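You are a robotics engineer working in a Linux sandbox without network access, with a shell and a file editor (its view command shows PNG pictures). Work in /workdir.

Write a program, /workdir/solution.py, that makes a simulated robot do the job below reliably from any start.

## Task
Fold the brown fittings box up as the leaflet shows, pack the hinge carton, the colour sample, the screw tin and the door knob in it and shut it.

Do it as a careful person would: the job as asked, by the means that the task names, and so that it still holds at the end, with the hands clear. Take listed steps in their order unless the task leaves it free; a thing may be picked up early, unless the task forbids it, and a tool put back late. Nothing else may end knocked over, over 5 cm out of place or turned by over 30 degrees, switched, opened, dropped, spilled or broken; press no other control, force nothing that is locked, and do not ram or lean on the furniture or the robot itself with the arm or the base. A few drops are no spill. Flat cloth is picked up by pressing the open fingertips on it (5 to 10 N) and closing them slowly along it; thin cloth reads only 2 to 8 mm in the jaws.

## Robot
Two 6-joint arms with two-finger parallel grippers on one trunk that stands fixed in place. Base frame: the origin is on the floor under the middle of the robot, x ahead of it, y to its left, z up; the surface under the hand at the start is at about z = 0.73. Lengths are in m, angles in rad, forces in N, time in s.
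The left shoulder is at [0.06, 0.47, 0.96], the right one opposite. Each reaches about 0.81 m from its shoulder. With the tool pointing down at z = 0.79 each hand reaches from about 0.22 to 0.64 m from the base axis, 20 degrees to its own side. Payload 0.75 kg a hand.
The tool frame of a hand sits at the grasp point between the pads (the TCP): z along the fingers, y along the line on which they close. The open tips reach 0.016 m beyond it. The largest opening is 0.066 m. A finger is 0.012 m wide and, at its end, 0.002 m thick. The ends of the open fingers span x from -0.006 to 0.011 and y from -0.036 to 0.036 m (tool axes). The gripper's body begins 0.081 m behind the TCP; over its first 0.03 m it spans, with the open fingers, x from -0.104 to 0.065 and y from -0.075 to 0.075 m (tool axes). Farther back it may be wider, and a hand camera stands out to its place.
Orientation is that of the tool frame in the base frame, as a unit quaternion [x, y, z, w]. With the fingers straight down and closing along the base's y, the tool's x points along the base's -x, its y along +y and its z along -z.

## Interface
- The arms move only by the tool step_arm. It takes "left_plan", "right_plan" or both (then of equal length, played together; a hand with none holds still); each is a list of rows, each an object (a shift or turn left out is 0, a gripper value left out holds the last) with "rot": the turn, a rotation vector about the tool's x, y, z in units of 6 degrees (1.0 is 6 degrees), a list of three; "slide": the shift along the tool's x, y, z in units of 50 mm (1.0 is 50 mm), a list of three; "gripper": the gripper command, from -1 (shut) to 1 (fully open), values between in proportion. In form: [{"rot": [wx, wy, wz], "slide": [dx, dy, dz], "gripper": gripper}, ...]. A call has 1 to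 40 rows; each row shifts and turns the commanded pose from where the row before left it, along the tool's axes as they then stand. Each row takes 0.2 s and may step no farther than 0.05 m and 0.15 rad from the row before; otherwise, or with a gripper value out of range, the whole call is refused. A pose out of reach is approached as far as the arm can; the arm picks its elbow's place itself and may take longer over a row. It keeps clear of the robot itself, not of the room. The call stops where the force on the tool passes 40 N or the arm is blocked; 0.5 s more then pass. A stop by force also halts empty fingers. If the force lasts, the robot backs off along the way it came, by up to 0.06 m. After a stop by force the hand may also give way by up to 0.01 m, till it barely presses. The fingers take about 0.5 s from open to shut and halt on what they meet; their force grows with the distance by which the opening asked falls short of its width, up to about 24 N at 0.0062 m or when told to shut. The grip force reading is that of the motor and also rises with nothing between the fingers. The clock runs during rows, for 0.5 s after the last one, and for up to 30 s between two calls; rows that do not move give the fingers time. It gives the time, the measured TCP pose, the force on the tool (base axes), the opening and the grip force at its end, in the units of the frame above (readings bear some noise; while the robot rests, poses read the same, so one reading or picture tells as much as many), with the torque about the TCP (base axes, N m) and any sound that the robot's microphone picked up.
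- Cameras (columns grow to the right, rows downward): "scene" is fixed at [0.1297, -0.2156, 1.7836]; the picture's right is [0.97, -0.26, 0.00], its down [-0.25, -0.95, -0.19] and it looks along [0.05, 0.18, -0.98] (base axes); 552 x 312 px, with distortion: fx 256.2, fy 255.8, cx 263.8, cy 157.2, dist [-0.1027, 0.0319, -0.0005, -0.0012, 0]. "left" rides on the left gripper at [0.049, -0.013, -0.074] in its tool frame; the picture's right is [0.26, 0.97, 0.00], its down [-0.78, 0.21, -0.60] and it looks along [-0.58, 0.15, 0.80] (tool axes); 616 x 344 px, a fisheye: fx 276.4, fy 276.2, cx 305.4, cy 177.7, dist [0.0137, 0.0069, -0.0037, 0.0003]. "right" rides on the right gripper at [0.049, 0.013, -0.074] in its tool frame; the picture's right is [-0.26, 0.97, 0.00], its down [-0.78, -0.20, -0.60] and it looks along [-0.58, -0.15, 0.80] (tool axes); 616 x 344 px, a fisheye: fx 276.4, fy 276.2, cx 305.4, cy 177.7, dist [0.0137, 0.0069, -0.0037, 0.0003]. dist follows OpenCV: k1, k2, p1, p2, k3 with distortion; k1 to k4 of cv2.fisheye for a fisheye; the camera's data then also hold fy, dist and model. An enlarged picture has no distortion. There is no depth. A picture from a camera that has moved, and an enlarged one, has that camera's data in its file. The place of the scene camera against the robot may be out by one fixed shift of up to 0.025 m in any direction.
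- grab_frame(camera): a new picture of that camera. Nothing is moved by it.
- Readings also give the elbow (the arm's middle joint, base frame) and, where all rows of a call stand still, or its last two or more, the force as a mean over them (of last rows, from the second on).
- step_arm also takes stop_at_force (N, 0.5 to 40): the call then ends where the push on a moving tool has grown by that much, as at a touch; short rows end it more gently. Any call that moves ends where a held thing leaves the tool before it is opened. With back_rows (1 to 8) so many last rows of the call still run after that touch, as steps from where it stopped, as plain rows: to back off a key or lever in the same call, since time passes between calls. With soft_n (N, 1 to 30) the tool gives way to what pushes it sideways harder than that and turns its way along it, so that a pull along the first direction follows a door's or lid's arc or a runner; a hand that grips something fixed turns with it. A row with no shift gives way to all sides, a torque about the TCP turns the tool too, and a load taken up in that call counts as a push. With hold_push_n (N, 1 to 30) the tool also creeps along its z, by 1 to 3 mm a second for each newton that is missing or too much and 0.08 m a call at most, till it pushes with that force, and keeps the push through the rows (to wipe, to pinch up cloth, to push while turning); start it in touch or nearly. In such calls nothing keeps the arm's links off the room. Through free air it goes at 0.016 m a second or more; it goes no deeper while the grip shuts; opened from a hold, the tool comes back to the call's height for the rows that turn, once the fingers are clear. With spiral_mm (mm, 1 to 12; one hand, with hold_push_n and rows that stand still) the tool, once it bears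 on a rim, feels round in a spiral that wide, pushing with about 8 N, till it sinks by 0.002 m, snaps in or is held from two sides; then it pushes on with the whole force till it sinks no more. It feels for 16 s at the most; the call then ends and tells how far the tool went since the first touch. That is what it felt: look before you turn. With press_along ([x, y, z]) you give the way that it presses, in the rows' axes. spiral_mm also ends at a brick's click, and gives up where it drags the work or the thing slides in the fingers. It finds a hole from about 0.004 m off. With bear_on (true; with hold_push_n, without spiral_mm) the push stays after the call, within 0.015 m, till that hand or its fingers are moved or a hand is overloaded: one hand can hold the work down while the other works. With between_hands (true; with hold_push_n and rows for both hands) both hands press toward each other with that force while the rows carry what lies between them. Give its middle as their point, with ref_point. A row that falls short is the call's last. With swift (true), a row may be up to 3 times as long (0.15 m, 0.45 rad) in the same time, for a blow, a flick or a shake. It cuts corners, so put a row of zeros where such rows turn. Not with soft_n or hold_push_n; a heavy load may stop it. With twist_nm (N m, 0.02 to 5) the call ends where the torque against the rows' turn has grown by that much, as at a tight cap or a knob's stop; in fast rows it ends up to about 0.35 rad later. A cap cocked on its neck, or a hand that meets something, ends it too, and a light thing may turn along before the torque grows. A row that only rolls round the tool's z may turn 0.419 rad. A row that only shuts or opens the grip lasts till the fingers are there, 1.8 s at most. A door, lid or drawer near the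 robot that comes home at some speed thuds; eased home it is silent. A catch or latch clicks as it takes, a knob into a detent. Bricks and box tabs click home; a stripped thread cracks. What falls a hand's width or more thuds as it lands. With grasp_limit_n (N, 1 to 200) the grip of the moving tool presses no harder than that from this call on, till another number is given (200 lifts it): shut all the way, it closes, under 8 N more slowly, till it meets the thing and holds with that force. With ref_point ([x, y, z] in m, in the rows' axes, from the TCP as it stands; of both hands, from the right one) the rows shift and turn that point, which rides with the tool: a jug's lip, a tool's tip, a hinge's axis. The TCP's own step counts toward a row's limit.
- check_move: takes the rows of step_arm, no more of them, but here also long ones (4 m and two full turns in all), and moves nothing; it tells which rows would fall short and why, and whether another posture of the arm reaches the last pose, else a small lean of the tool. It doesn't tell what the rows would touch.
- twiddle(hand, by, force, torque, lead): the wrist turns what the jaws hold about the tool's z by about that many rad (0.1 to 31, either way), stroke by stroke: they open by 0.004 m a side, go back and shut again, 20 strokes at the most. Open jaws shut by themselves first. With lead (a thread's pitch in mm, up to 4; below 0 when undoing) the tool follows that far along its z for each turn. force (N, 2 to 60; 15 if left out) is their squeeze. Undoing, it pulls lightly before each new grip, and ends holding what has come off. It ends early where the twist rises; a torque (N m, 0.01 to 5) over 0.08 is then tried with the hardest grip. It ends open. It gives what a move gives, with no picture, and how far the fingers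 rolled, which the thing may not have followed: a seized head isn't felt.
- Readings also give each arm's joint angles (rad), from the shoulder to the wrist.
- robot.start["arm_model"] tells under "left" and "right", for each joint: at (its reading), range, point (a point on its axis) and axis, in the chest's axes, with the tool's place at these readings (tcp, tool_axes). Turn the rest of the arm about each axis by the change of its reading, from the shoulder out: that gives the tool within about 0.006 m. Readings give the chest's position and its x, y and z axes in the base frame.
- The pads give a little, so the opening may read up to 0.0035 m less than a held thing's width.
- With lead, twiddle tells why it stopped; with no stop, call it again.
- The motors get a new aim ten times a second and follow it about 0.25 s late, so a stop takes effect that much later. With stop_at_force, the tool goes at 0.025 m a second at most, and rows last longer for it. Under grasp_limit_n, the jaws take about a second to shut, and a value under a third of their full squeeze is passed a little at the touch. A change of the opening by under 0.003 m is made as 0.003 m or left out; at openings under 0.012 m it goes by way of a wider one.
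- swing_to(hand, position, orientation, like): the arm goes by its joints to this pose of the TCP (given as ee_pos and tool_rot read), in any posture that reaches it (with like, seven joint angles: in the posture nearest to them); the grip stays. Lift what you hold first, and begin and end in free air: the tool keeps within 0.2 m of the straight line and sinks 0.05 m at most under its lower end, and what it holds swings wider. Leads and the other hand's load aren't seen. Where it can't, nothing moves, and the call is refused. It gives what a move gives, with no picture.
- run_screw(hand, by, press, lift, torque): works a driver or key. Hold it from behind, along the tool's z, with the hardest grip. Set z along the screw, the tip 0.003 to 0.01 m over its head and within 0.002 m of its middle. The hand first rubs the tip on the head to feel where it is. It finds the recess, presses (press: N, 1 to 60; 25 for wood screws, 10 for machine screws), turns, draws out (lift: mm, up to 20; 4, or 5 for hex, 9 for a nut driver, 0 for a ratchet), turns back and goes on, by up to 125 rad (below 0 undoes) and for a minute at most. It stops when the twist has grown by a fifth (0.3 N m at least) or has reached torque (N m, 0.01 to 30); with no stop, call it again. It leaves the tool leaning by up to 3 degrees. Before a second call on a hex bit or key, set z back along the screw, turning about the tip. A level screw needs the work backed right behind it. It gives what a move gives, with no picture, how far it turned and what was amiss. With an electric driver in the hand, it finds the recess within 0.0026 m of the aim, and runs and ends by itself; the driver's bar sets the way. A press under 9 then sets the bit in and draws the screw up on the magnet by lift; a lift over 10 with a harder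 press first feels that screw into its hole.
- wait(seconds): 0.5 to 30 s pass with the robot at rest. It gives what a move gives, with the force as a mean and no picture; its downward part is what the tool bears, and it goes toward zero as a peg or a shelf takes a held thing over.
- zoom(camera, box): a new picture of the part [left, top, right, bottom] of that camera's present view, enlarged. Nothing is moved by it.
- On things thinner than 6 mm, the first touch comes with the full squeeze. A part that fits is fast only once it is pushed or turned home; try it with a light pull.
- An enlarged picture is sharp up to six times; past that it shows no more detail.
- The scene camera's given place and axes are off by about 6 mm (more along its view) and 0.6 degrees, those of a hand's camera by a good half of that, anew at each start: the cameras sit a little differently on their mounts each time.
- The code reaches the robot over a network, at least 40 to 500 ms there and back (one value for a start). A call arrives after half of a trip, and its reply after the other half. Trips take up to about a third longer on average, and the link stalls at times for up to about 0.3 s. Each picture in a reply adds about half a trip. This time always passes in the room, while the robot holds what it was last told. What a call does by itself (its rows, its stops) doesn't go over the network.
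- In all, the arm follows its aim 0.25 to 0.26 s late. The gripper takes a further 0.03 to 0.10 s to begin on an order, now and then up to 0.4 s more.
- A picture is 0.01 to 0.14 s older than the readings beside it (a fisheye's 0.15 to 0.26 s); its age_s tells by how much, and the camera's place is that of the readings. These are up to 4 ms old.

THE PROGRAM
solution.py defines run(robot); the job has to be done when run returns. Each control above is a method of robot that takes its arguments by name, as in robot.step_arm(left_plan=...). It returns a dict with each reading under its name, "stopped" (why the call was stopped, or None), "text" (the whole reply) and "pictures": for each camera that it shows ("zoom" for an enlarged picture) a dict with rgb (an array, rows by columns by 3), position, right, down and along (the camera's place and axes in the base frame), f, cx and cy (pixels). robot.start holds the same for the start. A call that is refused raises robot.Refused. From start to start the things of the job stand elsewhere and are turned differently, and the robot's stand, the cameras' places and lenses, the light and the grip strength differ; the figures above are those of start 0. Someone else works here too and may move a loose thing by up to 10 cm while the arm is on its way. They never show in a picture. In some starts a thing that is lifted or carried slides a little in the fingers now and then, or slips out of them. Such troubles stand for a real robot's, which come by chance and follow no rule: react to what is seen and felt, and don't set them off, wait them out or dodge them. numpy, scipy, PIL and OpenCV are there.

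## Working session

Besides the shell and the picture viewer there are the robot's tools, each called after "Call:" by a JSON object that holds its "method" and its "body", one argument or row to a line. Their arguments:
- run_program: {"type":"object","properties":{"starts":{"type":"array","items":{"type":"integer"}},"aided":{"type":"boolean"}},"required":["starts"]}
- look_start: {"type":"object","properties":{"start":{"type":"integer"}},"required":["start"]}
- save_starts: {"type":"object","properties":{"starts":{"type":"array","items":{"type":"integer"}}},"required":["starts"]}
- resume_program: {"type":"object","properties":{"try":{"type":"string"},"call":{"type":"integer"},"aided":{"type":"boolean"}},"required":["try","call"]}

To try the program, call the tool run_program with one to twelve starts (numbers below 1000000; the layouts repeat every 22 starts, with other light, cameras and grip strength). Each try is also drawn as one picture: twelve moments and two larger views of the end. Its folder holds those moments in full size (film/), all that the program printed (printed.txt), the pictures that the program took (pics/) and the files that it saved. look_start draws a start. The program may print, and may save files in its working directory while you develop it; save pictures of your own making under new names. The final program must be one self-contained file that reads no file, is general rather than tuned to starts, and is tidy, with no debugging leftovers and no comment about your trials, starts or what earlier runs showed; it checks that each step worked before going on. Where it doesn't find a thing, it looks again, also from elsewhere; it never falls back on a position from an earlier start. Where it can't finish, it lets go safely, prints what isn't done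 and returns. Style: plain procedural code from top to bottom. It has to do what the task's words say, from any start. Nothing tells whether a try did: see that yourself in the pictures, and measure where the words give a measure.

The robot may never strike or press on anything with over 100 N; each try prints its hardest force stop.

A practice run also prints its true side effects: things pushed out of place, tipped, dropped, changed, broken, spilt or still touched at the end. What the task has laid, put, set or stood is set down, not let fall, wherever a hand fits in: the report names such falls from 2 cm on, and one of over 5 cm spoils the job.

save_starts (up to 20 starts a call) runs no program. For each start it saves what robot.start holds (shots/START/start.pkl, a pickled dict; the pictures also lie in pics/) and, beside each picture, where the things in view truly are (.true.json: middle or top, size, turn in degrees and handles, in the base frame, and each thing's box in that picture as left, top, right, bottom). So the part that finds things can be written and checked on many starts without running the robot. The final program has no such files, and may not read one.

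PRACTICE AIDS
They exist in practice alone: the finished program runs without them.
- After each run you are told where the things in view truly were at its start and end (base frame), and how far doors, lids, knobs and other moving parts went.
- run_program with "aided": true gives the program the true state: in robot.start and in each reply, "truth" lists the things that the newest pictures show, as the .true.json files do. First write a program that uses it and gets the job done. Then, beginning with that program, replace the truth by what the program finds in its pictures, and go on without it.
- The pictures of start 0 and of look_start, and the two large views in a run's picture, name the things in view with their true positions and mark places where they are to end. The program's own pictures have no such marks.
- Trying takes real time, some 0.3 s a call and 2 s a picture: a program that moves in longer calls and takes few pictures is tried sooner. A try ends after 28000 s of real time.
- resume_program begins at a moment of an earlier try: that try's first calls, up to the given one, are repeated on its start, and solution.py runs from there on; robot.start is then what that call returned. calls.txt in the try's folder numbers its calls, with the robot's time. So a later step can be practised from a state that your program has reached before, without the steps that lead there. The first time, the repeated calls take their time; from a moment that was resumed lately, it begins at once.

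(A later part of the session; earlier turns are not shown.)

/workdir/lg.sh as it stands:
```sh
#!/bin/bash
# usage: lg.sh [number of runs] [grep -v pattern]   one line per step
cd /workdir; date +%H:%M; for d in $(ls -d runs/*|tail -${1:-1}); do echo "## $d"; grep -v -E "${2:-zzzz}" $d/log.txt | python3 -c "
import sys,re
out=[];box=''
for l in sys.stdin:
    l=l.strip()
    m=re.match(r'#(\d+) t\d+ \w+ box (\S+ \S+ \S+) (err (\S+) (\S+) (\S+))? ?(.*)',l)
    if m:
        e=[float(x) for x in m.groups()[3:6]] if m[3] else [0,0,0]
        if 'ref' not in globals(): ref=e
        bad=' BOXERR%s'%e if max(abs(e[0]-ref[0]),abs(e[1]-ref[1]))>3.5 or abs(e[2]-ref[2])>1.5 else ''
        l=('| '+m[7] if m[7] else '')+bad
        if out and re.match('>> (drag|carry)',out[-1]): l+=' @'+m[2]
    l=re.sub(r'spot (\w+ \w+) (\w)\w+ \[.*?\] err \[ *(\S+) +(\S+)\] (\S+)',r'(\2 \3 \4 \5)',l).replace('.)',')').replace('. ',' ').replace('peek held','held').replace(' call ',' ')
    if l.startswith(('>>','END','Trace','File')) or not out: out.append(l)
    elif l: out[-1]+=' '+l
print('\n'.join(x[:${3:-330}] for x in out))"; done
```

Call:
{"method": "run_program", "body": {
  "starts": [33,24,61,14,25],
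  "aided": true
}}

```text
start 33: the program ran to its end; ended at 985 s after 987 calls; force stops 0; side effects: none; picture: runs/071_start33/film.png
truly, at the start (base frame, m): brown fittings box middle [0.319, -0.029, 0.731], turned 179.0 degrees; hinge carton middle [0.384, -0.436, 0.741], turned -152.0 degrees; brown fittings box inside top [0.319, -0.031, 0.733], turned 179.0 degrees; colour sample middle [0.27, -0.468, 0.739], turned 53.0 degrees; screw tin middle [0.638, 0.087, 0.74], turned -122.0 degrees; door knob middle [0.301, 0.352, 0.741], turned -16.0 degrees; brown fittings box left lid wing middle [0.423, -0.253, 0.731], turned to 0.0 degrees (shut 90.0, open 0.0); brown fittings box lid middle [0.316, -0.249, 0.731], turned to 0.0 degrees (shut 90.0, open 0.0); brown fittings box front wall middle [0.32, 0.083, 0.731], turned to -0.0 degrees (shut 90.0, open 0.0); brown fittings box wall top middle [0.32, 0.112, 0.731], turned to -0.0 degrees (shut 90.0, open 0.0); brown fittings box lid flap middle [0.315, -0.351, 0.731], turned to 0.0 degrees (shut 90.0, open 0.0); brown fittings box left front ear middle [0.437, 0.082, 0.731], turned to -0.0 degrees (shut 90.0, open 0.0); brown fittings box inner wall middle [0.321, 0.14, 0.731], turned to -0.0 degrees (shut 90.0, open 0.0); brown fittings box left back ear middle [0.434, -0.142, 0.731], turned to 0.0 degrees (shut 90.0, open 0.0); brown fittings box back wall middle [0.317, -0.142, 0.731], turned to -0.0 degrees (shut 90.0, open 0.0); brown fittings box left side middle [0.436, -0.031, 0.731], turned to 0.0 degrees (shut 90.0, open 0.0)
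truly, at the end (base frame, m): brown fittings box middle [0.399, 0.062, 0.732], turned -176.0 degrees; hinge carton middle [0.384, -0.436, 0.741], turned -152.0 degrees; brown fittings box inside top [0.399, 0.06, 0.733], turned -176.0 degrees; colour sample middle [0.27, -0.468, 0.739], turned 53.0 degrees; screw tin middle [0.638, 0.087, 0.74], turned -122.0 degrees; door knob middle [0.261, 0.349, 0.741], turned -27.0 degrees; brown fittings box lid middle [0.413, -0.157, 0.732], turned to -0.0 degrees (shut 90.0, open 0.0); brown fittings box lid flap middle [0.42, -0.259, 0.732], turned to 0.4 degrees (shut 90.0, open 0.0); brown fittings box right lid wing middle [0.307, -0.167, 0.732], turned to 0.3 degrees (shut 90.0, open 0.0); brown fittings box wall top middle [0.394, 0.145, 0.784], turned to 69.8 degrees (shut 90.0, open 0.0); brown fittings box left lid wing middle [0.52, -0.153, 0.732], turned to 0.1 degrees (shut 90.0, open 0.0); brown fittings box front wall middle [0.394, 0.148, 0.757], turned to 89.8 degrees (shut 90.0, open 0.0); brown fittings box back wall middle [0.406, -0.05, 0.732], turned to 0.0 degrees (shut 90.0, open 0.0); brown fittings box inner wall middle [0.394, 0.141, 0.76], turned to 108.6 degrees (shut 90.0, open 0.0); brown fittings box right front ear middle [0.331, 0.141, 0.758], turned to 89.6 degrees (shut 90.0, open 0.0); brown fittings box right back ear middle [0.341, -0.026, 0.758], turned to 88.7 degrees (shut 90.0, open 0.0)
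truly, parts that move: brown fittings box left lid wing turns from 90 (shut) to 0 (open) degrees: 0 at the start, 0 to 0.1 on the way, 0.1 at the end; brown fittings box lid turns from 90 (shut) to 0 (open) degrees: 0 at the start, 0 to 5.7 on the way, -0 at the end; brown fittings box front wall turns from 90 (shut) to 0 (open) degrees: -0 at the start, -0 to 90.5 on the way, 89.8 at the end; brown fittings box wall top turns from 90 (shut) to 0 (open) degrees: -0 at the start, -0 to 98.3 on the way, 69.8 at the end; brown fittings box lid flap turns from 90 (shut) to 0 (open) degrees: 0 at the start, 0 to 0.5 on the way, 0.4 at the end; brown fittings box left front ear turns from 90 (shut) to 0 (open) degrees: -0 at the start, -36.8 to 150.8 on the way, 88 at the end; brown fittings box inner wall turns from 90 (shut) to 0 (open) degrees: -0 at the start, -0 to 109.5 on the way, 108.6 at the end; brown fittings box left back ear turns from 90 (shut) to 0 (open) degrees: 0 at the start, -36.7 to 149.7 on the way, 88.3 at the end
Not done: the inner wall does not stay folded.

start 24: the program ran to its end; ended at 1011 s after 976 calls; force stops 1, the hardest at 45 N; side effects: none; picture: runs/071_start24/film.png
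truly, at the start (base frame, m): brown fittings box middle [0.396, 0.153, 0.731], turned 159.0 degrees; hinge carton middle [0.458, -0.387, 0.741], turned 179.0 degrees; brown fittings box inside top [0.396, 0.151, 0.733], turned 159.0 degrees; colour sample middle [0.334, -0.338, 0.739], turned 41.0 degrees; screw tin middle [0.65, 0.398, 0.74], turned -29.0 degrees; door knob middle [0.387, 0.433, 0.741], turned -147.0 degrees; brown fittings box right front ear middle [0.328, 0.3, 0.731], turned to -0.0 degrees (shut 90.0, open 0.0); brown fittings box right side middle [0.287, 0.195, 0.731], turned to 0.0 degrees (shut 90.0, open 0.0); brown fittings box lid middle [0.318, -0.052, 0.731], turned to 0.0 degrees (shut 90.0, open 0.0); brown fittings box front wall middle [0.437, 0.258, 0.731], turned to -0.0 degrees (shut 90.0, open 0.0); brown fittings box right lid wing middle [0.217, -0.017, 0.731], turned to 0.0 degrees (shut 90.0, open 0.0); brown fittings box wall top middle [0.447, 0.285, 0.731], turned to -0.0 degrees (shut 90.0, open 0.0); brown fittings box inner wall middle [0.457, 0.311, 0.731], turned to -0.0 degrees (shut 90.0, open 0.0); brown fittings box lid flap middle [0.281, -0.147, 0.731], turned to 0.0 degrees (shut 90.0, open 0.0); brown fittings box back wall middle [0.356, 0.048, 0.731], turned to -0.0 degrees (shut 90.0, open 0.0); brown fittings box left lid wing middle [0.416, -0.093, 0.731], turned to 0.0 degrees (shut 90.0, open 0.0)
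truly, at the end (base frame, m): brown fittings box middle [0.394, 0.057, 0.732], turned -176.0 degrees; hinge carton middle [0.458, -0.387, 0.741], turned 179.0 degrees; brown fittings box inside top [0.394, 0.056, 0.733], turned -176.0 degrees; colour sample middle [0.339, -0.37, 0.739], turned 31.0 degrees; screw tin middle [0.65, 0.398, 0.74], turned -29.0 degrees; door knob middle [0.387, 0.433, 0.741], turned -147.0 degrees; brown fittings box lid middle [0.41, -0.161, 0.732], turned to -0.0 degrees (shut 90.0, open 0.0); brown fittings box lid flap middle [0.417, -0.264, 0.732], turned to 0.3 degrees (shut 90.0, open 0.0); brown fittings box right lid wing middle [0.303, -0.173, 0.732], turned to 0.5 degrees (shut 90.0, open 0.0); brown fittings box wall top middle [0.388, 0.141, 0.782], turned to 91.2 degrees (shut 90.0, open 0.0); brown fittings box left lid wing middle [0.516, -0.157, 0.732], turned to 0.2 degrees (shut 90.0, open 0.0); brown fittings box front wall middle [0.387, 0.144, 0.757], turned to 89.4 degrees (shut 90.0, open 0.0); brown fittings box right back ear middle [0.337, -0.031, 0.757], turned to 88.8 degrees (shut 90.0, open 0.0); brown fittings box back wall middle [0.402, -0.055, 0.732], turned to 0.0 degrees (shut 90.0, open 0.0); brown fittings box inner wall middle [0.388, 0.137, 0.757], turned to 88.0 degrees (shut 90.0, open 0.0); brown fittings box left back ear middle [0.463, -0.021, 0.757], turned to 89.9 degrees (shut 90.0, open 0.0)
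truly, parts that move: brown fittings box right front ear turns from 90 (shut) to 0 (open) degrees: -0 at the start, -49.8 to 149.4 on the way, 89.6 at the end; brown fittings box right side turns from 90 (shut) to 0 (open) degrees: 0 at the start, 0 to 152.1 on the way, 89.4 at the end; brown fittings box lid turns from 90 (shut) to 0 (open) degrees: 0 at the start, 0 to 0.1 on the way, -0 at the end; brown fittings box front wall turns from 90 (shut) to 0 (open) degrees: -0 at the start, -0 to 90.5 on the way, 89.4 at the end; brown fittings box right lid wing turns from 90 (shut) to 0 (open) degrees: 0 at the start, 0 to 0.6 on the way, 0.5 at the end; brown fittings box wall top turns from 90 (shut) to 0 (open) degrees: -0 at the start, -0 to 98.2 on the way, 91.2 at the end; brown fittings box inner wall turns from 90 (shut) to 0 (open) degrees: -0 at the start, -0 to 109.5 on the way, 88 at the end; brown fittings box lid flap turns from 90 (shut) to 0 (open) degrees: 0 at the start, 0 to 0.3 on the way, 0.3 at the end
a move was stopped: stopped in row 3 (right hand): the force on the tool passed its limit at 45 N (the readings are from after the stop); the commanded pose is now the measured one; looking again
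Not done: the inner wall does not stay folded.

start 61: the program ran to its end; ended at 524 s after 256 calls; force stops 0; side effects: none; picture: runs/071_start61/film.png
truly, at the start (base frame, m): brown fittings box middle [0.45, 0.001, 0.731], turned 2.0 degrees; hinge carton middle [0.543, -0.343, 0.741], turned -22.0 degrees; brown fittings box inside top [0.45, 0.002, 0.733], turned 2.0 degrees; colour sample middle [0.399, -0.352, 0.739], turned -62.0 degrees; screw tin middle [0.363, 0.417, 0.74], turned 93.0 degrees; door knob middle [0.479, 0.399, 0.741], turned -15.0 degrees; brown fittings box left front ear middle [0.338, -0.116, 0.731], turned to -0.0 degrees (shut 90.0, open 0.0); brown fittings box wall top middle [0.456, -0.14, 0.731], turned to -0.0 degrees (shut 90.0, open 0.0); brown fittings box front wall middle [0.455, -0.111, 0.731], turned to -0.0 degrees (shut 90.0, open 0.0); brown fittings box left back ear middle [0.329, 0.108, 0.731], turned to 0.0 degrees (shut 90.0, open 0.0); brown fittings box left side middle [0.333, -0.004, 0.731], turned to 0.0 degrees (shut 90.0, open 0.0); brown fittings box inner wall middle [0.457, -0.169, 0.731], turned to -0.0 degrees (shut 90.0, open 0.0); brown fittings box left lid wing middle [0.335, 0.219, 0.731], turned to 0.0 degrees (shut 90.0, open 0.0); brown fittings box back wall middle [0.446, 0.113, 0.731], turned to -0.0 degrees (shut 90.0, open 0.0); brown fittings box lid middle [0.442, 0.22, 0.731], turned to 0.0 degrees (shut 90.0, open 0.0); brown fittings box right front ear middle [0.572, -0.107, 0.731], turned to -0.0 degrees (shut 90.0, open 0.0)
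truly, at the end (base frame, m): brown fittings box middle [0.45, 0.001, 0.731], turned 2.0 degrees; hinge carton middle [0.326, -0.444, 0.741], turned -180.0 degrees; brown fittings box inside top [0.45, 0.002, 0.733], turned 2.0 degrees; colour sample middle [0.399, -0.352, 0.739], turned -62.0 degrees; screw tin middle [0.363, 0.417, 0.74], turned 93.0 degrees; door knob middle [0.479, 0.399, 0.741], turned -15.0 degrees; concealed hinge middle [0.425, -0.565, 0.752], turned -90.0 degrees; hinge holder middle [0.483, -0.565, 0.742], turned -90.0 degrees; concealed hinge middle [0.545, -0.565, 0.752], turned -90.0 degrees; brown fittings box inner wall middle [0.457, -0.169, 0.731], turned to -0.0 degrees (shut 90.0, open 0.0); brown fittings box wall top middle [0.456, -0.14, 0.731], turned to -0.0 degrees (shut 90.0, open 0.0); brown fittings box left front ear middle [0.338, -0.116, 0.731], turned to -0.0 degrees (shut 90.0, open 0.0); brown fittings box front wall middle [0.455, -0.111, 0.731], turned to -0.0 degrees (shut 90.0, open 0.0); brown fittings box left lid wing middle [0.335, 0.219, 0.731], turned to 0.0 degrees (shut 90.0, open 0.0); brown fittings box left back ear middle [0.329, 0.108, 0.731], turned to 0.0 degrees (shut 90.0, open 0.0)
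truly, parts that move: brown fittings box left front ear turns from 90 (shut) to 0 (open) degrees: -0 at the start, -0 to -0 on the way, -0 at the end; brown fittings box wall top turns from 90 (shut) to 0 (open) degrees: -0 at the start, -0 to -0 on the way, -0 at the end; brown fittings box front wall turns from 90 (shut) to 0 (open) degrees: -0 at the start, -0 to -0 on the way, -0 at the end; brown fittings box left back ear turns from 90 (shut) to 0 (open) degrees: 0 at the start, 0 to 0 on the way, 0 at the end; brown fittings box left side turns from 90 (shut) to 0 (open) degrees: 0 at the start, 0 to 0 on the way, 0 at the end; brown fittings box inner wall turns from 90 (shut) to 0 (open) degrees: -0 at the start, -0 to -0 on the way, -0 at the end; brown fittings box left lid wing turns from 90 (shut) to 0 (open) degrees: 0 at the start, 0 to 0 on the way, 0 at the end; brown fittings box back wall turns from 90 (shut) to 0 (open) degrees: -0 at the start, -0 to -0 on the way, -0 at the end
the hinge carton slipped out of the fingers; looking again
Not done: there is no room to fold the box.

start 14: the program ran to its end; ended at 1326 s after 1022 calls; force stops 0; side effects: none; picture: runs/071_start14/film.png
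truly, at the start (base frame, m): brown fittings box middle [0.472, -0.04, 0.731], turned 8.0 degrees; hinge carton middle [0.4, -0.347, 0.741], turned -176.0 degrees; brown fittings box inside top [0.472, -0.038, 0.733], turned 8.0 degrees; colour sample middle [0.408, -0.491, 0.739], turned -162.0 degrees; screw tin middle [0.644, 0.297, 0.74], turned 150.0 degrees; door knob middle [0.441, 0.34, 0.741], turned -84.0 degrees; brown fittings box left front ear middle [0.372, -0.168, 0.731], turned to -0.0 degrees (shut 90.0, open 0.0); brown fittings box wall top middle [0.492, -0.18, 0.731], turned to -0.0 degrees (shut 90.0, open 0.0); brown fittings box inner wall middle [0.496, -0.208, 0.731], turned to -0.0 degrees (shut 90.0, open 0.0); brown fittings box front wall middle [0.488, -0.151, 0.731], turned to -0.0 degrees (shut 90.0, open 0.0); brown fittings box left side middle [0.356, -0.056, 0.731], turned to 0.0 degrees (shut 90.0, open 0.0); brown fittings box left lid wing middle [0.335, 0.165, 0.731], turned to 0.0 degrees (shut 90.0, open 0.0); brown fittings box left back ear middle [0.341, 0.054, 0.731], turned to 0.0 degrees (shut 90.0, open 0.0); brown fittings box lid middle [0.442, 0.177, 0.731], turned to 0.0 degrees (shut 90.0, open 0.0); brown fittings box back wall middle [0.457, 0.071, 0.731], turned to -0.0 degrees (shut 90.0, open 0.0); brown fittings box lid flap middle [0.427, 0.279, 0.731], turned to 0.0 degrees (shut 90.0, open 0.0)
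truly, at the end (base frame, m): brown fittings box middle [0.392, -0.047, 0.732], turned -3.0 degrees; hinge carton middle [0.515, -0.464, 0.741], turned 180.0 degrees; brown fittings box inside top [0.392, -0.045, 0.733], turned -3.0 degrees; colour sample middle [0.408, -0.491, 0.739], turned -162.0 degrees; screw tin middle [0.644, 0.297, 0.74], turned 150.0 degrees; door knob middle [0.441, 0.34, 0.741], turned -84.0 degrees; brown fittings box lid middle [0.402, 0.172, 0.731], turned to 0.0 degrees (shut 90.0, open 0.0); brown fittings box lid flap middle [0.407, 0.274, 0.732], turned to 0.1 degrees (shut 90.0, open 0.0); brown fittings box left lid wing middle [0.296, 0.18, 0.732], turned to 0.2 degrees (shut 90.0, open 0.0); brown fittings box wall top middle [0.388, -0.13, 0.783], turned to 80.2 degrees (shut 90.0, open 0.0); brown fittings box right lid wing middle [0.509, 0.17, 0.732], turned to 0.1 degrees (shut 90.0, open 0.0); brown fittings box front wall middle [0.388, -0.134, 0.757], turned to 89.5 degrees (shut 90.0, open 0.0); brown fittings box back wall middle [0.397, 0.065, 0.732], turned to -0.0 degrees (shut 90.0, open 0.0); brown fittings box left back ear middle [0.332, 0.039, 0.758], turned to 89.6 degrees (shut 90.0, open 0.0); brown fittings box inner wall middle [0.388, -0.127, 0.759], turned to 98.9 degrees (shut 90.0, open 0.0); brown fittings box left front ear middle [0.325, -0.127, 0.758], turned to 89.6 degrees (shut 90.0, open 0.0)
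truly, parts that move: brown fittings box left front ear turns from 90 (shut) to 0 (open) degrees: -0 at the start, -66.9 to 150.2 on the way, 89.6 at the end; brown fittings box wall top turns from 90 (shut) to 0 (open) degrees: -0 at the start, -0 to 98.3 on the way, 80.2 at the end; brown fittings box inner wall turns from 90 (shut) to 0 (open) degrees: -0 at the start, -0 to 109 on the way, 98.9 at the end; brown fittings box front wall turns from 90 (shut) to 0 (open) degrees: -0 at the start, -0 to 90.6 on the way, 89.5 at the end; brown fittings box left side turns from 90 (shut) to 0 (open) degrees: 0 at the start, 0 to 157.4 on the way, 88.7 at the end; brown fittings box left lid wing turns from 90 (shut) to 0 (open) degrees: 0 at the start, 0 to 0.2 on the way, 0.2 at the end; brown fittings box left back ear turns from 90 (shut) to 0 (open) degrees: 0 at the start, -66.9 to 150.8 on the way, 89.6 at the end; brown fittings box lid turns from 90 (shut) to 0 (open) degrees: 0 at the start, -0.1 to 0.2 on the way, 0 at the end
Not done: the inner wall does not stay folded.

start 25: the program ran to its end; ended at 875 s after 1002 calls; force stops 0; side effects: none; picture: runs/071_start25/film.png
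truly, at the start (base frame, m): brown fittings box middle [0.47, 0.04, 0.731], turned 168.0 degrees; hinge carton middle [0.51, -0.357, 0.741], turned 154.0 degrees; brown fittings box inside top [0.469, 0.038, 0.733], turned 168.0 degrees; colour sample middle [0.391, -0.453, 0.739], turned -120.0 degrees; screw tin middle [0.437, 0.325, 0.74], turned -175.0 degrees; door knob middle [0.538, 0.379, 0.741], turned -131.0 degrees; brown fittings box right front ear middle [0.379, 0.175, 0.731], turned to -0.0 degrees (shut 90.0, open 0.0); brown fittings box front wall middle [0.494, 0.149, 0.731], turned to -0.0 degrees (shut 90.0, open 0.0); brown fittings box wall top middle [0.5, 0.178, 0.731], turned to -0.0 degrees (shut 90.0, open 0.0); brown fittings box right side middle [0.355, 0.065, 0.731], turned to 0.0 degrees (shut 90.0, open 0.0); brown fittings box inner wall middle [0.506, 0.205, 0.731], turned to -0.0 degrees (shut 90.0, open 0.0); brown fittings box right lid wing middle [0.318, -0.155, 0.731], turned to 0.0 degrees (shut 90.0, open 0.0); brown fittings box lid middle [0.423, -0.174, 0.731], turned to 0.0 degrees (shut 90.0, open 0.0); brown fittings box right back ear middle [0.332, -0.044, 0.731], turned to 0.0 degrees (shut 90.0, open 0.0); brown fittings box back wall middle [0.446, -0.07, 0.731], turned to -0.0 degrees (shut 90.0, open 0.0); brown fittings box lid flap middle [0.401, -0.275, 0.731], turned to 0.0 degrees (shut 90.0, open 0.0)
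truly, at the end (base frame, m): brown fittings box middle [0.41, 0.056, 0.732], turned -179.0 degrees; hinge carton middle [0.51, -0.357, 0.741], turned 154.0 degrees; brown fittings box inside top [0.41, 0.054, 0.733], turned -179.0 degrees; colour sample middle [0.391, -0.453, 0.739], turned -120.0 degrees; screw tin middle [0.566, 0.294, 0.74], turned 145.0 degrees; door knob middle [0.538, 0.379, 0.741], turned -131.0 degrees; brown fittings box lid middle [0.413, -0.163, 0.732], turned to -0.0 degrees (shut 90.0, open 0.0); brown fittings box lid flap middle [0.415, -0.266, 0.732], turned to 0.1 degrees (shut 90.0, open 0.0); brown fittings box right lid wing middle [0.307, -0.168, 0.732], turned to 0.2 degrees (shut 90.0, open 0.0); brown fittings box wall top middle [0.408, 0.139, 0.782], turned to 92.5 degrees (shut 90.0, open 0.0); brown fittings box front wall middle [0.408, 0.143, 0.757], turned to 89.4 degrees (shut 90.0, open 0.0); brown fittings box left lid wing middle [0.52, -0.165, 0.732], turned to 0.2 degrees (shut 90.0, open 0.0); brown fittings box inner wall middle [0.408, 0.136, 0.757], turned to 86.7 degrees (shut 90.0, open 0.0); brown fittings box right back ear middle [0.348, -0.029, 0.757], turned to 88.8 degrees (shut 90.0, open 0.0); brown fittings box back wall middle [0.412, -0.056, 0.732], turned to 0.0 degrees (shut 90.0, open 0.0); brown fittings box left back ear middle [0.474, -0.027, 0.757], turned to 88.8 degrees (shut 90.0, open 0.0)
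truly, parts that move: brown fittings box right front ear turns from 90 (shut) to 0 (open) degrees: -0 at the start, -59 to 149.3 on the way, 89.6 at the end; brown fittings box front wall turns from 90 (shut) to 0 (open) degrees: -0 at the start, -0 to 90.5 on the way, 89.4 at the end; brown fittings box wall top turns from 90 (shut) to 0 (open) degrees: -0 at the start, -0 to 98.2 on the way, 92.5 at the end; brown fittings box right side turns from 90 (shut) to 0 (open) degrees: 0 at the start, 0 to 154.9 on the way, 89.7 at the end; brown fittings box inner wall turns from 90 (shut) to 0 (open) degrees: -0 at the start, -0 to 109.5 on the way, 86.7 at the end; brown fittings box right lid wing turns from 90 (shut) to 0 (open) degrees: 0 at the start, 0 to 0.2 on the way, 0.2 at the end; brown fittings box lid turns from 90 (shut) to 0 (open) degrees: 0 at the start, -0.2 to 0.1 on the way, -0 at the end; brown fittings box right back ear turns from 90 (shut) to 0 (open) degrees: 0 at the start, -59 to 150 on the way, 88.8 at the end
Not done: the inner wall does not stay folded.
```

```bash
cd /workdir; ls runs | tail -8; grep -h -v '^>> [0-9]' runs/071_start25/log.txt | sed -n '/roll_front/,$p' | cut -c1-150 | head -30; echo; sed -n '/roll_front/,$p' runs/071_start25/log.txt | grep -E '^>> |!!' | head -62 | cut -c1-150
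```

```text
067_start23
067_start28
067_start33
071_start14
071_start24
071_start25
071_start33
071_start61
>> roll_front_over call 252 t476
#259 t484 look box 403 41 90.7 err -8.0 -3.2 -0.3 
#336 t528 look box 406 39 91.0 err -6.4 -3.2 -0.0 fw=55(52.0)
>> roll_front_over call 336 t528
#343 t534 look box 404 39 91.1 err -7.7 -2.6 0.1 
#471 t598 look box 406 40 91.2 err -6.3 -3.7 0.2 fw=94(89.5) wt=57(92.6) iw=45(86.6)
>> roll_front_over call 471 t598
#478 t604 look box 406 41 91.3 err -6.4 -3.2 0.3 wt=58(92.6) iw=47(86.6)
#602 t666 look box 406 43 91.4 err -7.2 -3.2 0.4 fw=94(89.5) wt=56(92.5) iw=45(86.7)
>> roll_front_over call 602 t666
#609 t672 look box 406 43 91.5 err -7.2 -2.7 0.5 wt=58(92.5) iw=47(86.7)
#733 t733 look box 401 48 90.9 err -6.2 -2.2 -0.1 fw=91(89.5) wt=57(92.1) iw=45(87.1)
>> roll_front_over call 733 t733
#740 t739 look box 399 47 91.0 err -7.8 -2.7 -0.0 wt=56(92.1) iw=44(87.1)
#864 t802 look box 402 49 90.9 err -6.4 -3.7 -0.1 fw=91(89.4) wt=57(92.2) iw=44(87.0)
>> roll_front_over call 864 t802
#871 t807 look box 401 50 91.1 err -7.0 -3.0 0.1 wt=56(92.2) iw=43(87.0)
#999 t870 look box 403 53 90.9 err -6.6 -2.8 -0.1 fw=91(89.4) wt=57(92.5) iw=45(86.7)
PRINT Not done: the inner wall does not stay folded.
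END t875 calls 1002 cpu 30

>> roll_front_over call 252 t476
>> 256 box [7 3] fw=38 wt=32 iw=1 r[ -1 -113 77] e[-1 -1 -0] w0/0 F[1 0 3] l[32 199 86] e[-3 -2 0] w40/40 F[-3 0 2]
>> 263 box [8 3] fw=38 wt=32 iw=1 r[ -2 -114 17] e[-2 -2 -0] w0/0 F[-4 -3 4]
>> 267 box [9 4] fw=38 wt=32 iw=1 r[ 1 -113 7] e[1 -1 0] w0/0 F[-5 -4 7]
>> 271 box [9 4] fw=38 wt=32 iw=1 r[ 1 -112 7] e[1 -0 0] w0/0 F[3 4 18]
>> 275 box [9 4] fw=38 wt=32 iw=1 l[34 200 36] e[-1 -2 1] w40/40 F[-4 0 3]
>> 279 box [9 4] fw=39 wt=32 iw=1 l[34 150 41] e[-1 -2 1] w40/40 F[-4 3 3]
>> 283 box [9 4] fw=60 wt=32 iw=1 l[35 127 50] e[0 1 1] w40/40 F[1 2 -4]
>> 287 box [9 4] fw=90 wt=45 iw=3 l[38 87 50] e[3 5 0] w42/41 F[-5 6 4]
>> 291 box [9 4] fw=90 wt=81 iw=9 l[41 74 42] e[6 4 4] w46/45 F[-4 4 6]
>> 295 box [9 4] fw=90 wt=98 iw=16 l[40 68 32] e[5 -0 6] w43/43 F[-5 4 7]
>> 299 box [9 4] fw=90 wt=98 iw=40 l[39 70 21] e[4 -1 5] w35/36 F[-3 3 7]
>> 304 box [9 3] fw=90 wt=97 iw=55 l[38 74 17] e[3 -1 5] w28/28 F[-8 6 4]
>> 308 box [9 3] fw=90 wt=97 iw=61 l[37 76 16] e[2 -3 6] w23/20 F[-6 7 6]
>> 312 box [9 3] fw=89 wt=89 iw=74 l[38 78 17] e[3 -5 6] w20/0 F[7 -8 -2]
>> 316 box [9 3] fw=89 wt=87 iw=77 l[37 79 16] e[2 -5 5] w19/0 F[9 -9 3]
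>> 320 box [9 4] fw=89 wt=86 iw=78 r[ 2 -111 9] e[2 1 2] w0/0 F[2 1 -0]
>> 324 box [9 4] fw=89 wt=86 iw=78 r[ 0 -113 18] e[0 -1 -1] w0/0 F[5 3 -5]
>> 328 box [8 13] fw=87 wt=83 iw=62 l[35 83 17] e[0 -0 6] w40/40 F[-1 1 -1]
>> 332 box [9 1] fw=52 wt=56 iw=44 l[35 85 113] e[0 1 2] w41/40 F[1 -1 -4]
>> roll_front_over call 336 t528
>> 340 box [6 3] fw=52 wt=56 iw=44 r[ -3 -113 75] e[-3 -1 -2] w0/0 F[0 -0 2] l[35 200 87] e[-0 -2 2] w40/40 F[-5 1 3]
>> 347 box [8 2] fw=52 wt=56 iw=44 r[ -2 -113 16] e[-2 -1 -0] w0/0 F[-3 -3 3]
>> 351 box [9 3] fw=52 wt=56 iw=44 r[ -1 -111 8] e[-1 1 1] w0/0 F[-6 -4 8]
>> 355 box [9 3] fw=52 wt=56 iw=44 r[ -1 -112 6] e[-1 0 -1] w0/0 F[0 3 18]
>> 359 box [9 3] fw=52 wt=56 iw=44 l[35 199 39] e[-0 -3 3] w40/40 F[-4 0 3]
>> 363 box [9 3] fw=52 wt=56 iw=44 l[35 149 43] e[0 -2 3] w40/40 F[-4 1 2]
>> 367 box [9 3] fw=52 wt=56 iw=44 l[34 125 51] e[-1 -2 2] w40/40 F[0 -0 -4]
>> 371 box [9 3] fw=76 wt=56 iw=44 l[38 85 52] e[3 4 2] w40/41 F[-6 4 3]
>> 375 box [9 3] fw=82 wt=62 iw=46 l[39 74 40] e[4 4 3] w45/45 F[-5 5 4]
>> 379 box [9 3] fw=83 wt=72 iw=55 l[39 71 30] e[4 2 5] w42/43 F[-4 5 3]
>> 383 box [9 3] fw=87 wt=81 iw=62 l[39 71 21] e[4 0 5] w36/36 F[-3 4 4]
>> 387 box [9 3] fw=88 wt=88 iw=70 l[37 75 15] e[2 1 3] w26/28 F[-4 4 4]
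>> 391 box [10 2] fw=89 wt=90 iw=73 l[38 77 15] e[3 -2 5] w21/20 F[-3 2 6]
>> 395 box [10 2] fw=89 wt=72 iw=101 l[38 80 16] e[3 -3 5] w13/0 F[7 -6 -2]
>> 399 box [9 2] fw=90 wt=71 iw=110 l[38 83 15] e[3 -1 4] w8/0 F[2 -2 2]
>> 403 box [9 2] fw=90 wt=71 iw=109 r[ -1 -112 8] e[-1 0 1] w0/0 F[-1 -0 2]
>> 407 box [9 2] fw=90 wt=71 iw=109 r[ -0 -113 18] e[-0 -1 -1] w0/0 F[5 4 -6]
>> 411 box [8 3] fw=90 wt=72 iw=108 l[36 84 16] e[1 0 5] w9/0 F[3 -4 -0]
>> 415 box [8 4] fw=90 wt=72 iw=108 r[-61 83 69] e[-1 -1 -1] w0/0 F[1 1 2]
>> 419 box [8 4] fw=90 wt=72 iw=108 r[-61 82 66] e[-1 -2 -4] w0/0 F[-5 -8 0]
>> 423 box [8 4] fw=90 wt=72 iw=108 r[-62 84 67] e[-2 0 -3] w0/0 F[1 3 -4]
>> 427 box [8 4] fw=90 wt=72 iw=108 r[-61 84 69] e[-1 0 -1] w0/0 F[0 1 -5]
>> 431 box [8 4] fw=90 wt=72 iw=108 r[-59 88 64] e[1 4 6] w0/0 F[0 1 2]
>> 435 box [8 4] fw=90 wt=80 iw=100 r[-60 86 57] e[-0 2 -1] w0/0 F[1 -0 9]
>> 439 box [8 4] fw=90 wt=80 iw=100 r[-62 84 56] e[-2 0 -2] w0/0 F[2 6 16]
>> 443 box [8 4] fw=90 wt=84 iw=97 r[-62 83 55] e[-2 -1 -3] w0/0 F[4 6 20]
>> 447 box [8 4] fw=90 wt=92 iw=89 r[-62 82 54] e[-2 -2 -4] w0/0 F[1 2 24]
>> 451 box [8 4] fw=90 wt=94 iw=87 r[-62 81 53] e[-2 -3 -5] w0/0 F[2 3 30]
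>> 455 box [8 4] fw=90 wt=94 iw=87 r[-60 82 55] e[0 -2 -3] w0/0 F[-1 -4 -1]
>> 459 box [8 4] fw=90 wt=94 iw=87 r[-59 83 109] e[1 -1 -1] w0/0 F[0 1 -4]
>> 463 box [8 4] fw=90 wt=93 iw=87 l[38 83 18] e[3 -0 7] w40/40 F[-3 3 -2]
>> 467 box [8 4] fw=90 wt=93 iw=87 l[36 84 111] e[1 0 0] w40/40 F[1 -1 -3]
>> roll_front_over call 471 t598
>> 475 box [6 4] fw=90 wt=93 iw=87 r[ -1 -115 75] e[-1 -3 -1] w0/0 F[-1 -0 1] l[33 200 87] e[-2 -2 1] w40/40 F[-4 1 3]
>> 482 box [6 3] fw=90 wt=93 iw=87 r[ -2 -112 18] e[-2 -0 1] w0/0 F[-3 -2 3]
>> 486 box [7 3] fw=90 wt=93 iw=87 r[ -1 -112 7] e[-1 -0 1] w0/0 F[-6 -5 8]
>> 490 box [7 3] fw=90 wt=93 iw=87 r[ -1 -112 7] e[-1 -0 -0] w0/0 F[4 5 19]
>> 494 box [7 3] fw=90 wt=93 iw=87 l[35 198 37] e[-0 -3 2] w40/40 F[-4 1 3]
>> 498 box [7 3] fw=90 wt=93 iw=87 l[35 148 42] e[-0 -3 2] w40/40 F[-5 1 3]
>> 502 box [7 3] fw=90 wt=93 iw=87 l[35 125 51] e[-0 -2 2] w40/40 F[0 1 -4]
>> 506 box [7 3] fw=90 wt=92 iw=87 l[34 80 51] e[-1 -2 1] w40/41 F[-6 1 3]
```

```bash
cd /workdir && grep -c heard runs/071_start25/calls.txt; for k in 33 24 14; do echo "# $k"; sed -n '/roll_front/,$p' runs/071_start$k/log.txt | grep -E 'roll_front|!!|w[0-9]+/0 F\[[-0-9 ]*\]$' | grep -E 'roll_front|!!|PRINT|\[ ?(3|4)[0-9] | \[?-[56][0-9] |\[-[56][0-9] ' | sed -E 's/box \[[-0-9 ]*\] //' | head -24 | cut -c1-170; done; ./lg.sh 5 '^>> [0-9]' 230 | grep -v roll_front | grep -v -E 'fold_ear.*\)$' | cut -c1-230 | head -70
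```

```text
0
# 33
>> roll_front_over call 283 t562
>> 344 fw=89 wt=93 iw=67 l[36 78 16] e[1 -6 5] w21/0 F[ 6 -10 -3]
>> 348 fw=89 wt=92 iw=69 l[35 78 16] e[0 -5 5] w21/0 F[-1 -2 0]
>> roll_front_over call 368 t618
>> 428 fw=89 wt=78 iw=91 l[35 77 16] e[0 -6 5] w16/0 F[6 -8 -2]
>> 432 fw=89 wt=76 iw=93 l[34 79 14] e[-1 -5 3] w16/0 F[4 -8 1]
>> roll_front_over call 452 t672
>> 511 fw=90 wt=71 iw=110 l[35 82 13] e[-0 -1 2] w8/0 F[4 -6 -4]
>> 515 fw=90 wt=71 iw=109 l[34 83 12] e[-1 -1 1] w8/0 F[8 -8 2]
>> 527 fw=90 wt=72 iw=108 l[34 87 12] e[-1 4 1] w9/0 F[0 -1 -0]
>> 531 fw=90 wt=72 iw=108 r[-63 81 66] e[-3 -3 -4] w0/0 F[-1 -1 2]
>> 535 fw=90 wt=72 iw=108 r[-59 82 68] e[1 -2 -2] w0/0 F[-2 -3 2]
>> 539 fw=90 wt=72 iw=108 r[-59 84 70] e[1 -0 -0] w0/0 F[-4 -7 1]
>> 543 fw=90 wt=72 iw=108 r[-57 85 62] e[3 1 4] w0/0 F[-2 -2 2]
>> 547 fw=90 wt=72 iw=108 r[-60 79 45] e[ 0 -5 -13] w0/0 F[0 1 1]
>> 551 fw=90 wt=73 iw=108 r[-65 72 32] e[-5 -12 -26] w0/0 F[0 -1 3]
>> 555 fw=90 wt=73 iw=107 r[-64 71 31] e[-4 -13 -27] w0/0 F[1 2 11]
>> 559 fw=90 wt=73 iw=107 r[-65 70 29] e[-5 -14 -29] w0/0 F[0 -1 17]
>> 563 fw=90 wt=73 iw=107 r[-64 70 30] e[-4 -14 -28] w0/0 F[2 5 21]
>> 567 fw=90 wt=73 iw=107 r[-61 80 46] e[-1 -4 -12] w0/0 F[-0 1 -4]
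>> 571 fw=90 wt=73 iw=107 r[-58 86 112] e[2 2 2] w0/0 F[-1 -1 -3]
>> roll_front_over call 583 t750
>> 642 fw=90 wt=71 iw=110 l[35 82 13] e[0 -1 2] w8/0 F[8 -9 -4]
>> 646 fw=90 wt=71 iw=109 l[34 83 11] e[-1 -0 0] w8/0 F[7 -8 -1]
# 24
>> roll_front_over call 250 t507
>> 310 fw=89 wt=86 iw=78 l[36 77 16] e[1 -6 5] w20/0 F[6 -5 -2]
>> 314 fw=89 wt=84 iw=82 l[35 78 15] e[-0 -5 4] w19/0 F[6 -7 3]
>> roll_front_over call 334 t569
>> 394 fw=90 wt=71 iw=110 l[37 83 15] e[2 -1 4] w8/0 F[1 -2 -3]
>> 398 fw=90 wt=71 iw=109 l[36 83 13] e[1 -0 2] w8/0 F[3 -3 -1]
>> 410 fw=90 wt=73 iw=108 l[34 85 13] e[-1 1 2] w9/0 F[-2 2 -1]
>> 414 fw=90 wt=73 iw=108 r[-61 82 69] e[-1 -2 -1] w0/0 F[1 1 2]
>> 418 fw=90 wt=73 iw=108 r[-60 83 67] e[0 -1 -3] w0/0 F[-3 -6 2]
>> 422 fw=90 wt=73 iw=108 r[-61 85 69] e[-1 1 -1] w0/0 F[2 4 -3]
>> 426 fw=90 wt=73 iw=108 r[-61 84 68] e[-1 -0 -2] w0/0 F[3 9 -4]
>> 430 fw=90 wt=73 iw=107 r[-61 84 59] e[-1 -0 1] w0/0 F[-0 -1 3]
   !! 431 ['heard: click, click']
>> 434 fw=90 wt=80 iw=100 r[-62 83 56] e[-2 -1 -2] w0/0 F[0 1 13]
>> 438 fw=90 wt=80 iw=100 r[-62 83 56] e[-2 -1 -2] w0/0 F[-0 1 15]
>> 442 fw=90 wt=84 iw=97 r[-62 82 54] e[-2 -2 -4] w0/0 F[-1 -1 23]
>> 446 fw=90 wt=89 iw=91 r[-62 82 55] e[-2 -2 -3] w0/0 F[3 8 25]
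>> 450 fw=90 wt=90 iw=90 r[-62 83 56] e[-2 -1 -2] w0/0 F[-2 -3 -0]
>> 454 fw=90 wt=90 iw=90 r[-61 84 107] e[-1 -0 -3] w0/0 F[1 1 -4]
>> roll_front_over call 466 t660
>> 525 fw=90 wt=89 iw=92 l[36 82 13] e[1 -2 2] w8/0 F[8 -8 -5]
>> 529 fw=90 wt=89 iw=92 l[36 82 11] e[1 -1 -0] w8/0 F[5 -6 -2]
>> 541 fw=90 wt=89 iw=92 l[34 85 11] e[-1 2 -0] w8/0 F[4 -4 -2]
>> 545 fw=90 wt=89 iw=92 r[-61 82 68] e[-1 -2 -2] w0/0 F[0 -1 2]
# 14
>> roll_front_over call 251 t571
>> 311 fw=89 wt=82 iw=85 r[37 76 18] e[2 -8 7] w18/0 F[5 -7 -3]
>> 315 fw=89 wt=80 iw=88 r[35 77 16] e[0 -6 5] w17/0 F[6 -9 1]
>> roll_front_over call 335 t658
>> 394 fw=90 wt=71 iw=109 r[35 83 13] e[0 -1 2] w8/0 F[ 9 -10 -4]
>> 398 fw=90 wt=72 iw=108 r[33 82 11] e[-2 -1 0] w8/0 F[4 -6 -2]
>> 410 fw=90 wt=73 iw=108 r[34 87 11] e[-1 4 -0] w8/0 F[2 -3 -3]
>> 414 fw=90 wt=73 iw=108 l[-62 82 65] e[-2 -2 -5] w0/0 F[-0 -0 2]
>> 418 fw=90 wt=73 iw=108 l[-60 82 67] e[0 -2 -3] w0/0 F[-0 0 -4]
>> 422 fw=90 wt=73 iw=108 l[-59 83 70] e[1 -1 -0] w0/0 F[1 1 -4]
>> 426 fw=90 wt=73 iw=108 l[-59 85 73] e[1 1 3] w0/0 F[0 1 -3]
>> 430 fw=90 wt=73 iw=108 l[-58 87 63] e[2 3 5] w0/0 F[-1 -1 2]
>> 434 fw=90 wt=73 iw=107 l[-59 82 50] e[1 -2 -8] w0/0 F[2 4 7]
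>> 438 fw=90 wt=73 iw=107 l[-63 72 33] e[-3 -12 -25] w0/0 F[1 2 5]
>> 442 fw=90 wt=73 iw=107 l[-63 71 33] e[-3 -13 -25] w0/0 F[2 5 13]
>> 446 fw=90 wt=73 iw=107 l[-64 71 32] e[-4 -13 -26] w0/0 F[2 4 18]
>> 450 fw=90 wt=73 iw=107 l[-63 70 32] e[-3 -14 -26] w0/0 F[4 6 24]
>> 454 fw=90 wt=73 iw=107 l[-63 80 46] e[-3 -4 -12] w0/0 F[0 2 -4]
>> 458 fw=90 wt=73 iw=107 l[-59 84 111] e[1 0 1] w0/0 F[0 0 -3]
>> roll_front_over call 470 t785
>> 529 fw=90 wt=72 iw=109 r[34 82 12] e[-1 -1 1] w9/0 F[7 -8 -0]
>> 533 fw=90 wt=72 iw=108 r[34 83 11] e[-1 -1 -0] w9/0 F[5 -7 0]
>> 545 fw=90 wt=73 iw=107 r[34 85 11] e[-1 2 0] w9/0 F[0 -1 -0]
>> 549 fw=90 wt=73 iw=107 l[-63 83 67] e[-3 -1 -3] w0/0 F[0 0 2]
09:00
## runs/071_start14
(s -6 0 0) (s -5 -2 0) (s -2 4 2) (s -3 2 0)
>> park_hingecarton 32 t66 (r -2 3 -1) (r -1 4 -1) (r -2 4 0)
>> drag_blank 53 t108  @470 -37 278.2  @407 -38 -86.5
>> drag_blank 66 t132  @408 -38 -86.5  @402 -39 -89.3
>> fold_side_-1 79 t154 | ns=24(20.1) | nfe=-37(-37.6) ns=96(93.9) nbe=-38(-37.6)
>> fold_side_1 111 t225 | fs=13(13.5) | ffe=-13(-12.9) fs=88(86.7) fbe=-13(-12.8)
>> raise_front 214 t484 | fw=46(44.0)
>> bend_wall_top 234 t529 | wt=47(37.1) fw=33(36.0)
>> drag_blank 740 t1043 | wt=56(79.9) iw=45(99.2) @395 -63 -93.3 | wt=56(79.9) iw=45(99.2) fw=96(89.5) @392 -32 -92.0
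END t1326 calls 1022 cpu 31
## runs/071_start24
(s 3 -9 0) (s 4 -6 0) (s -6 -5 -2) (s -5 0 -2)
>> park_coloursample 32 t57 (r -5 -4 1) (r -5 -4 -2) (r -5 -4 -1)
>> drag_blank 53 t92  @397 148 68.2  @399 40 85.9
>> drag_blank 66 t115  @399 40 85.8  @395 36 91.4
>> fold_side_-1 79 t134 | ns=15(15.3) | nfe=-25(-26.3) ns=91(90.7) nbe=-26(-26.3)
>> fold_side_1 110 t195 | fs=13(12.4) | ffe=-16(-15.3) fs=89(87.8) fbe=-16(-15.3)
>> raise_front 215 t431 | fw=47(45.2)
>> bend_wall_top 234 t470 | fw=33(37.2) wt=43(33.2)
END t1011 calls 976 cpu 31
## runs/071_start25
(s -7 -6 0) (s -9 -7 0) (s -6 -2 -1) (s -8 -2 0)
>> park_screwtin 32 t53 (l -5 -3 0) (l -6 -3 0) (l -6 -4 0)
>> drag_blank 49 t82  @462 36 77.6  @410 37 84.9
>> drag_blank 62 t100  @410 38 85.0  @404 36 89.1
>> fold_side_-1 75 t118 | ns=17(19.8) | nfe=-33(-32.7) ns=93(92.0) nbe=-32(-32.7)
>> fold_side_1 113 t184 | fs=13(13.2) | ffe=-21(-20.8) fs=90(89.0) fbe=-21(-20.8)
>> raise_front 218 t405 | fw=45(43.5)
>> bend_wall_top 236 t441 | fw=36(38.2) wt=39(32.4)
END t875 calls 1002 cpu 30
## runs/071_start33
(s -8 0 0) (s -7 0 0) (s -5 0 -1) (r -8 3 1)
>> park_doorknob 54 t117 (l -6 0 0) (l -7 0 0) (l -6 1 0)
>> drag_blank 74 t143  @312 -29 89.2  @396 39 88.5
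>> fold_side_-1 87 t164 | ns=2(2.5) | ns=18(19.5) | nbe=-18(-18.5) ns=89(88.5) nfe=-19(-18.6)
>> drag_blank 132 t244  @402 36 86.9  @394 36 91.4
>> fold_side_1 145 t263 | fs=16(15.8) | ffe=-19(-18.8) fbe=-19(-18.8) fs=90(88.2)
>> raise_front 246 t487 | fw=45(43.3)
>> bend_wall_top 264 t523 | fw=40(39.2) wt=33(32.4)
END t985 calls 987 cpu 36
## runs/071_start61
(s -3 0 0) (s 1 -5 0) (s -1 0 1) (r -3 1 -1)
>> park_hingecarton 48 t110 (r -1 -1 1) (r -1 -1 1) (r -1 -1 0)
>> park_hingecarton 70 t150 (r -2 -1 0) (r 2 5 0)
>> park_hingecarton 76 t165 (r -2 -1 0) (r -1 0 0) (r -3 -1 1)
>> park_hingecarton 95 t205 (r -2 0 1) (r -2 0 1) PRINT the hinge carton slipped out of the fingers; looking again (r -2 1 0)
>> park_hingecarton 137 t307 (r -2 0 0) (r -2 -1 0) (r -4 0 0)
>> park_hingecarton 156 t339 (r -3 0 0) (r -3 0 0) (r -3 0 1)
>> park_hingecarton 175 t375 (r -3 0 1) (r -3 -1 1) (r -3 0 1)
>> park_hingecarton 193 t409 (r -2 0 1) (r -3 0 1) (r -3 0 1)
>> park_hingecarton 211 t443 (r -2 1 1) (r -2 0 1) (r -2 0 0)
>> park_hingecarton 233 t482 (r -2 0 0) (r -2 0 0) (r -2 0 0) PRINT Not done: there is no room to fold the box.
END t524 calls 256 cpu 35
```

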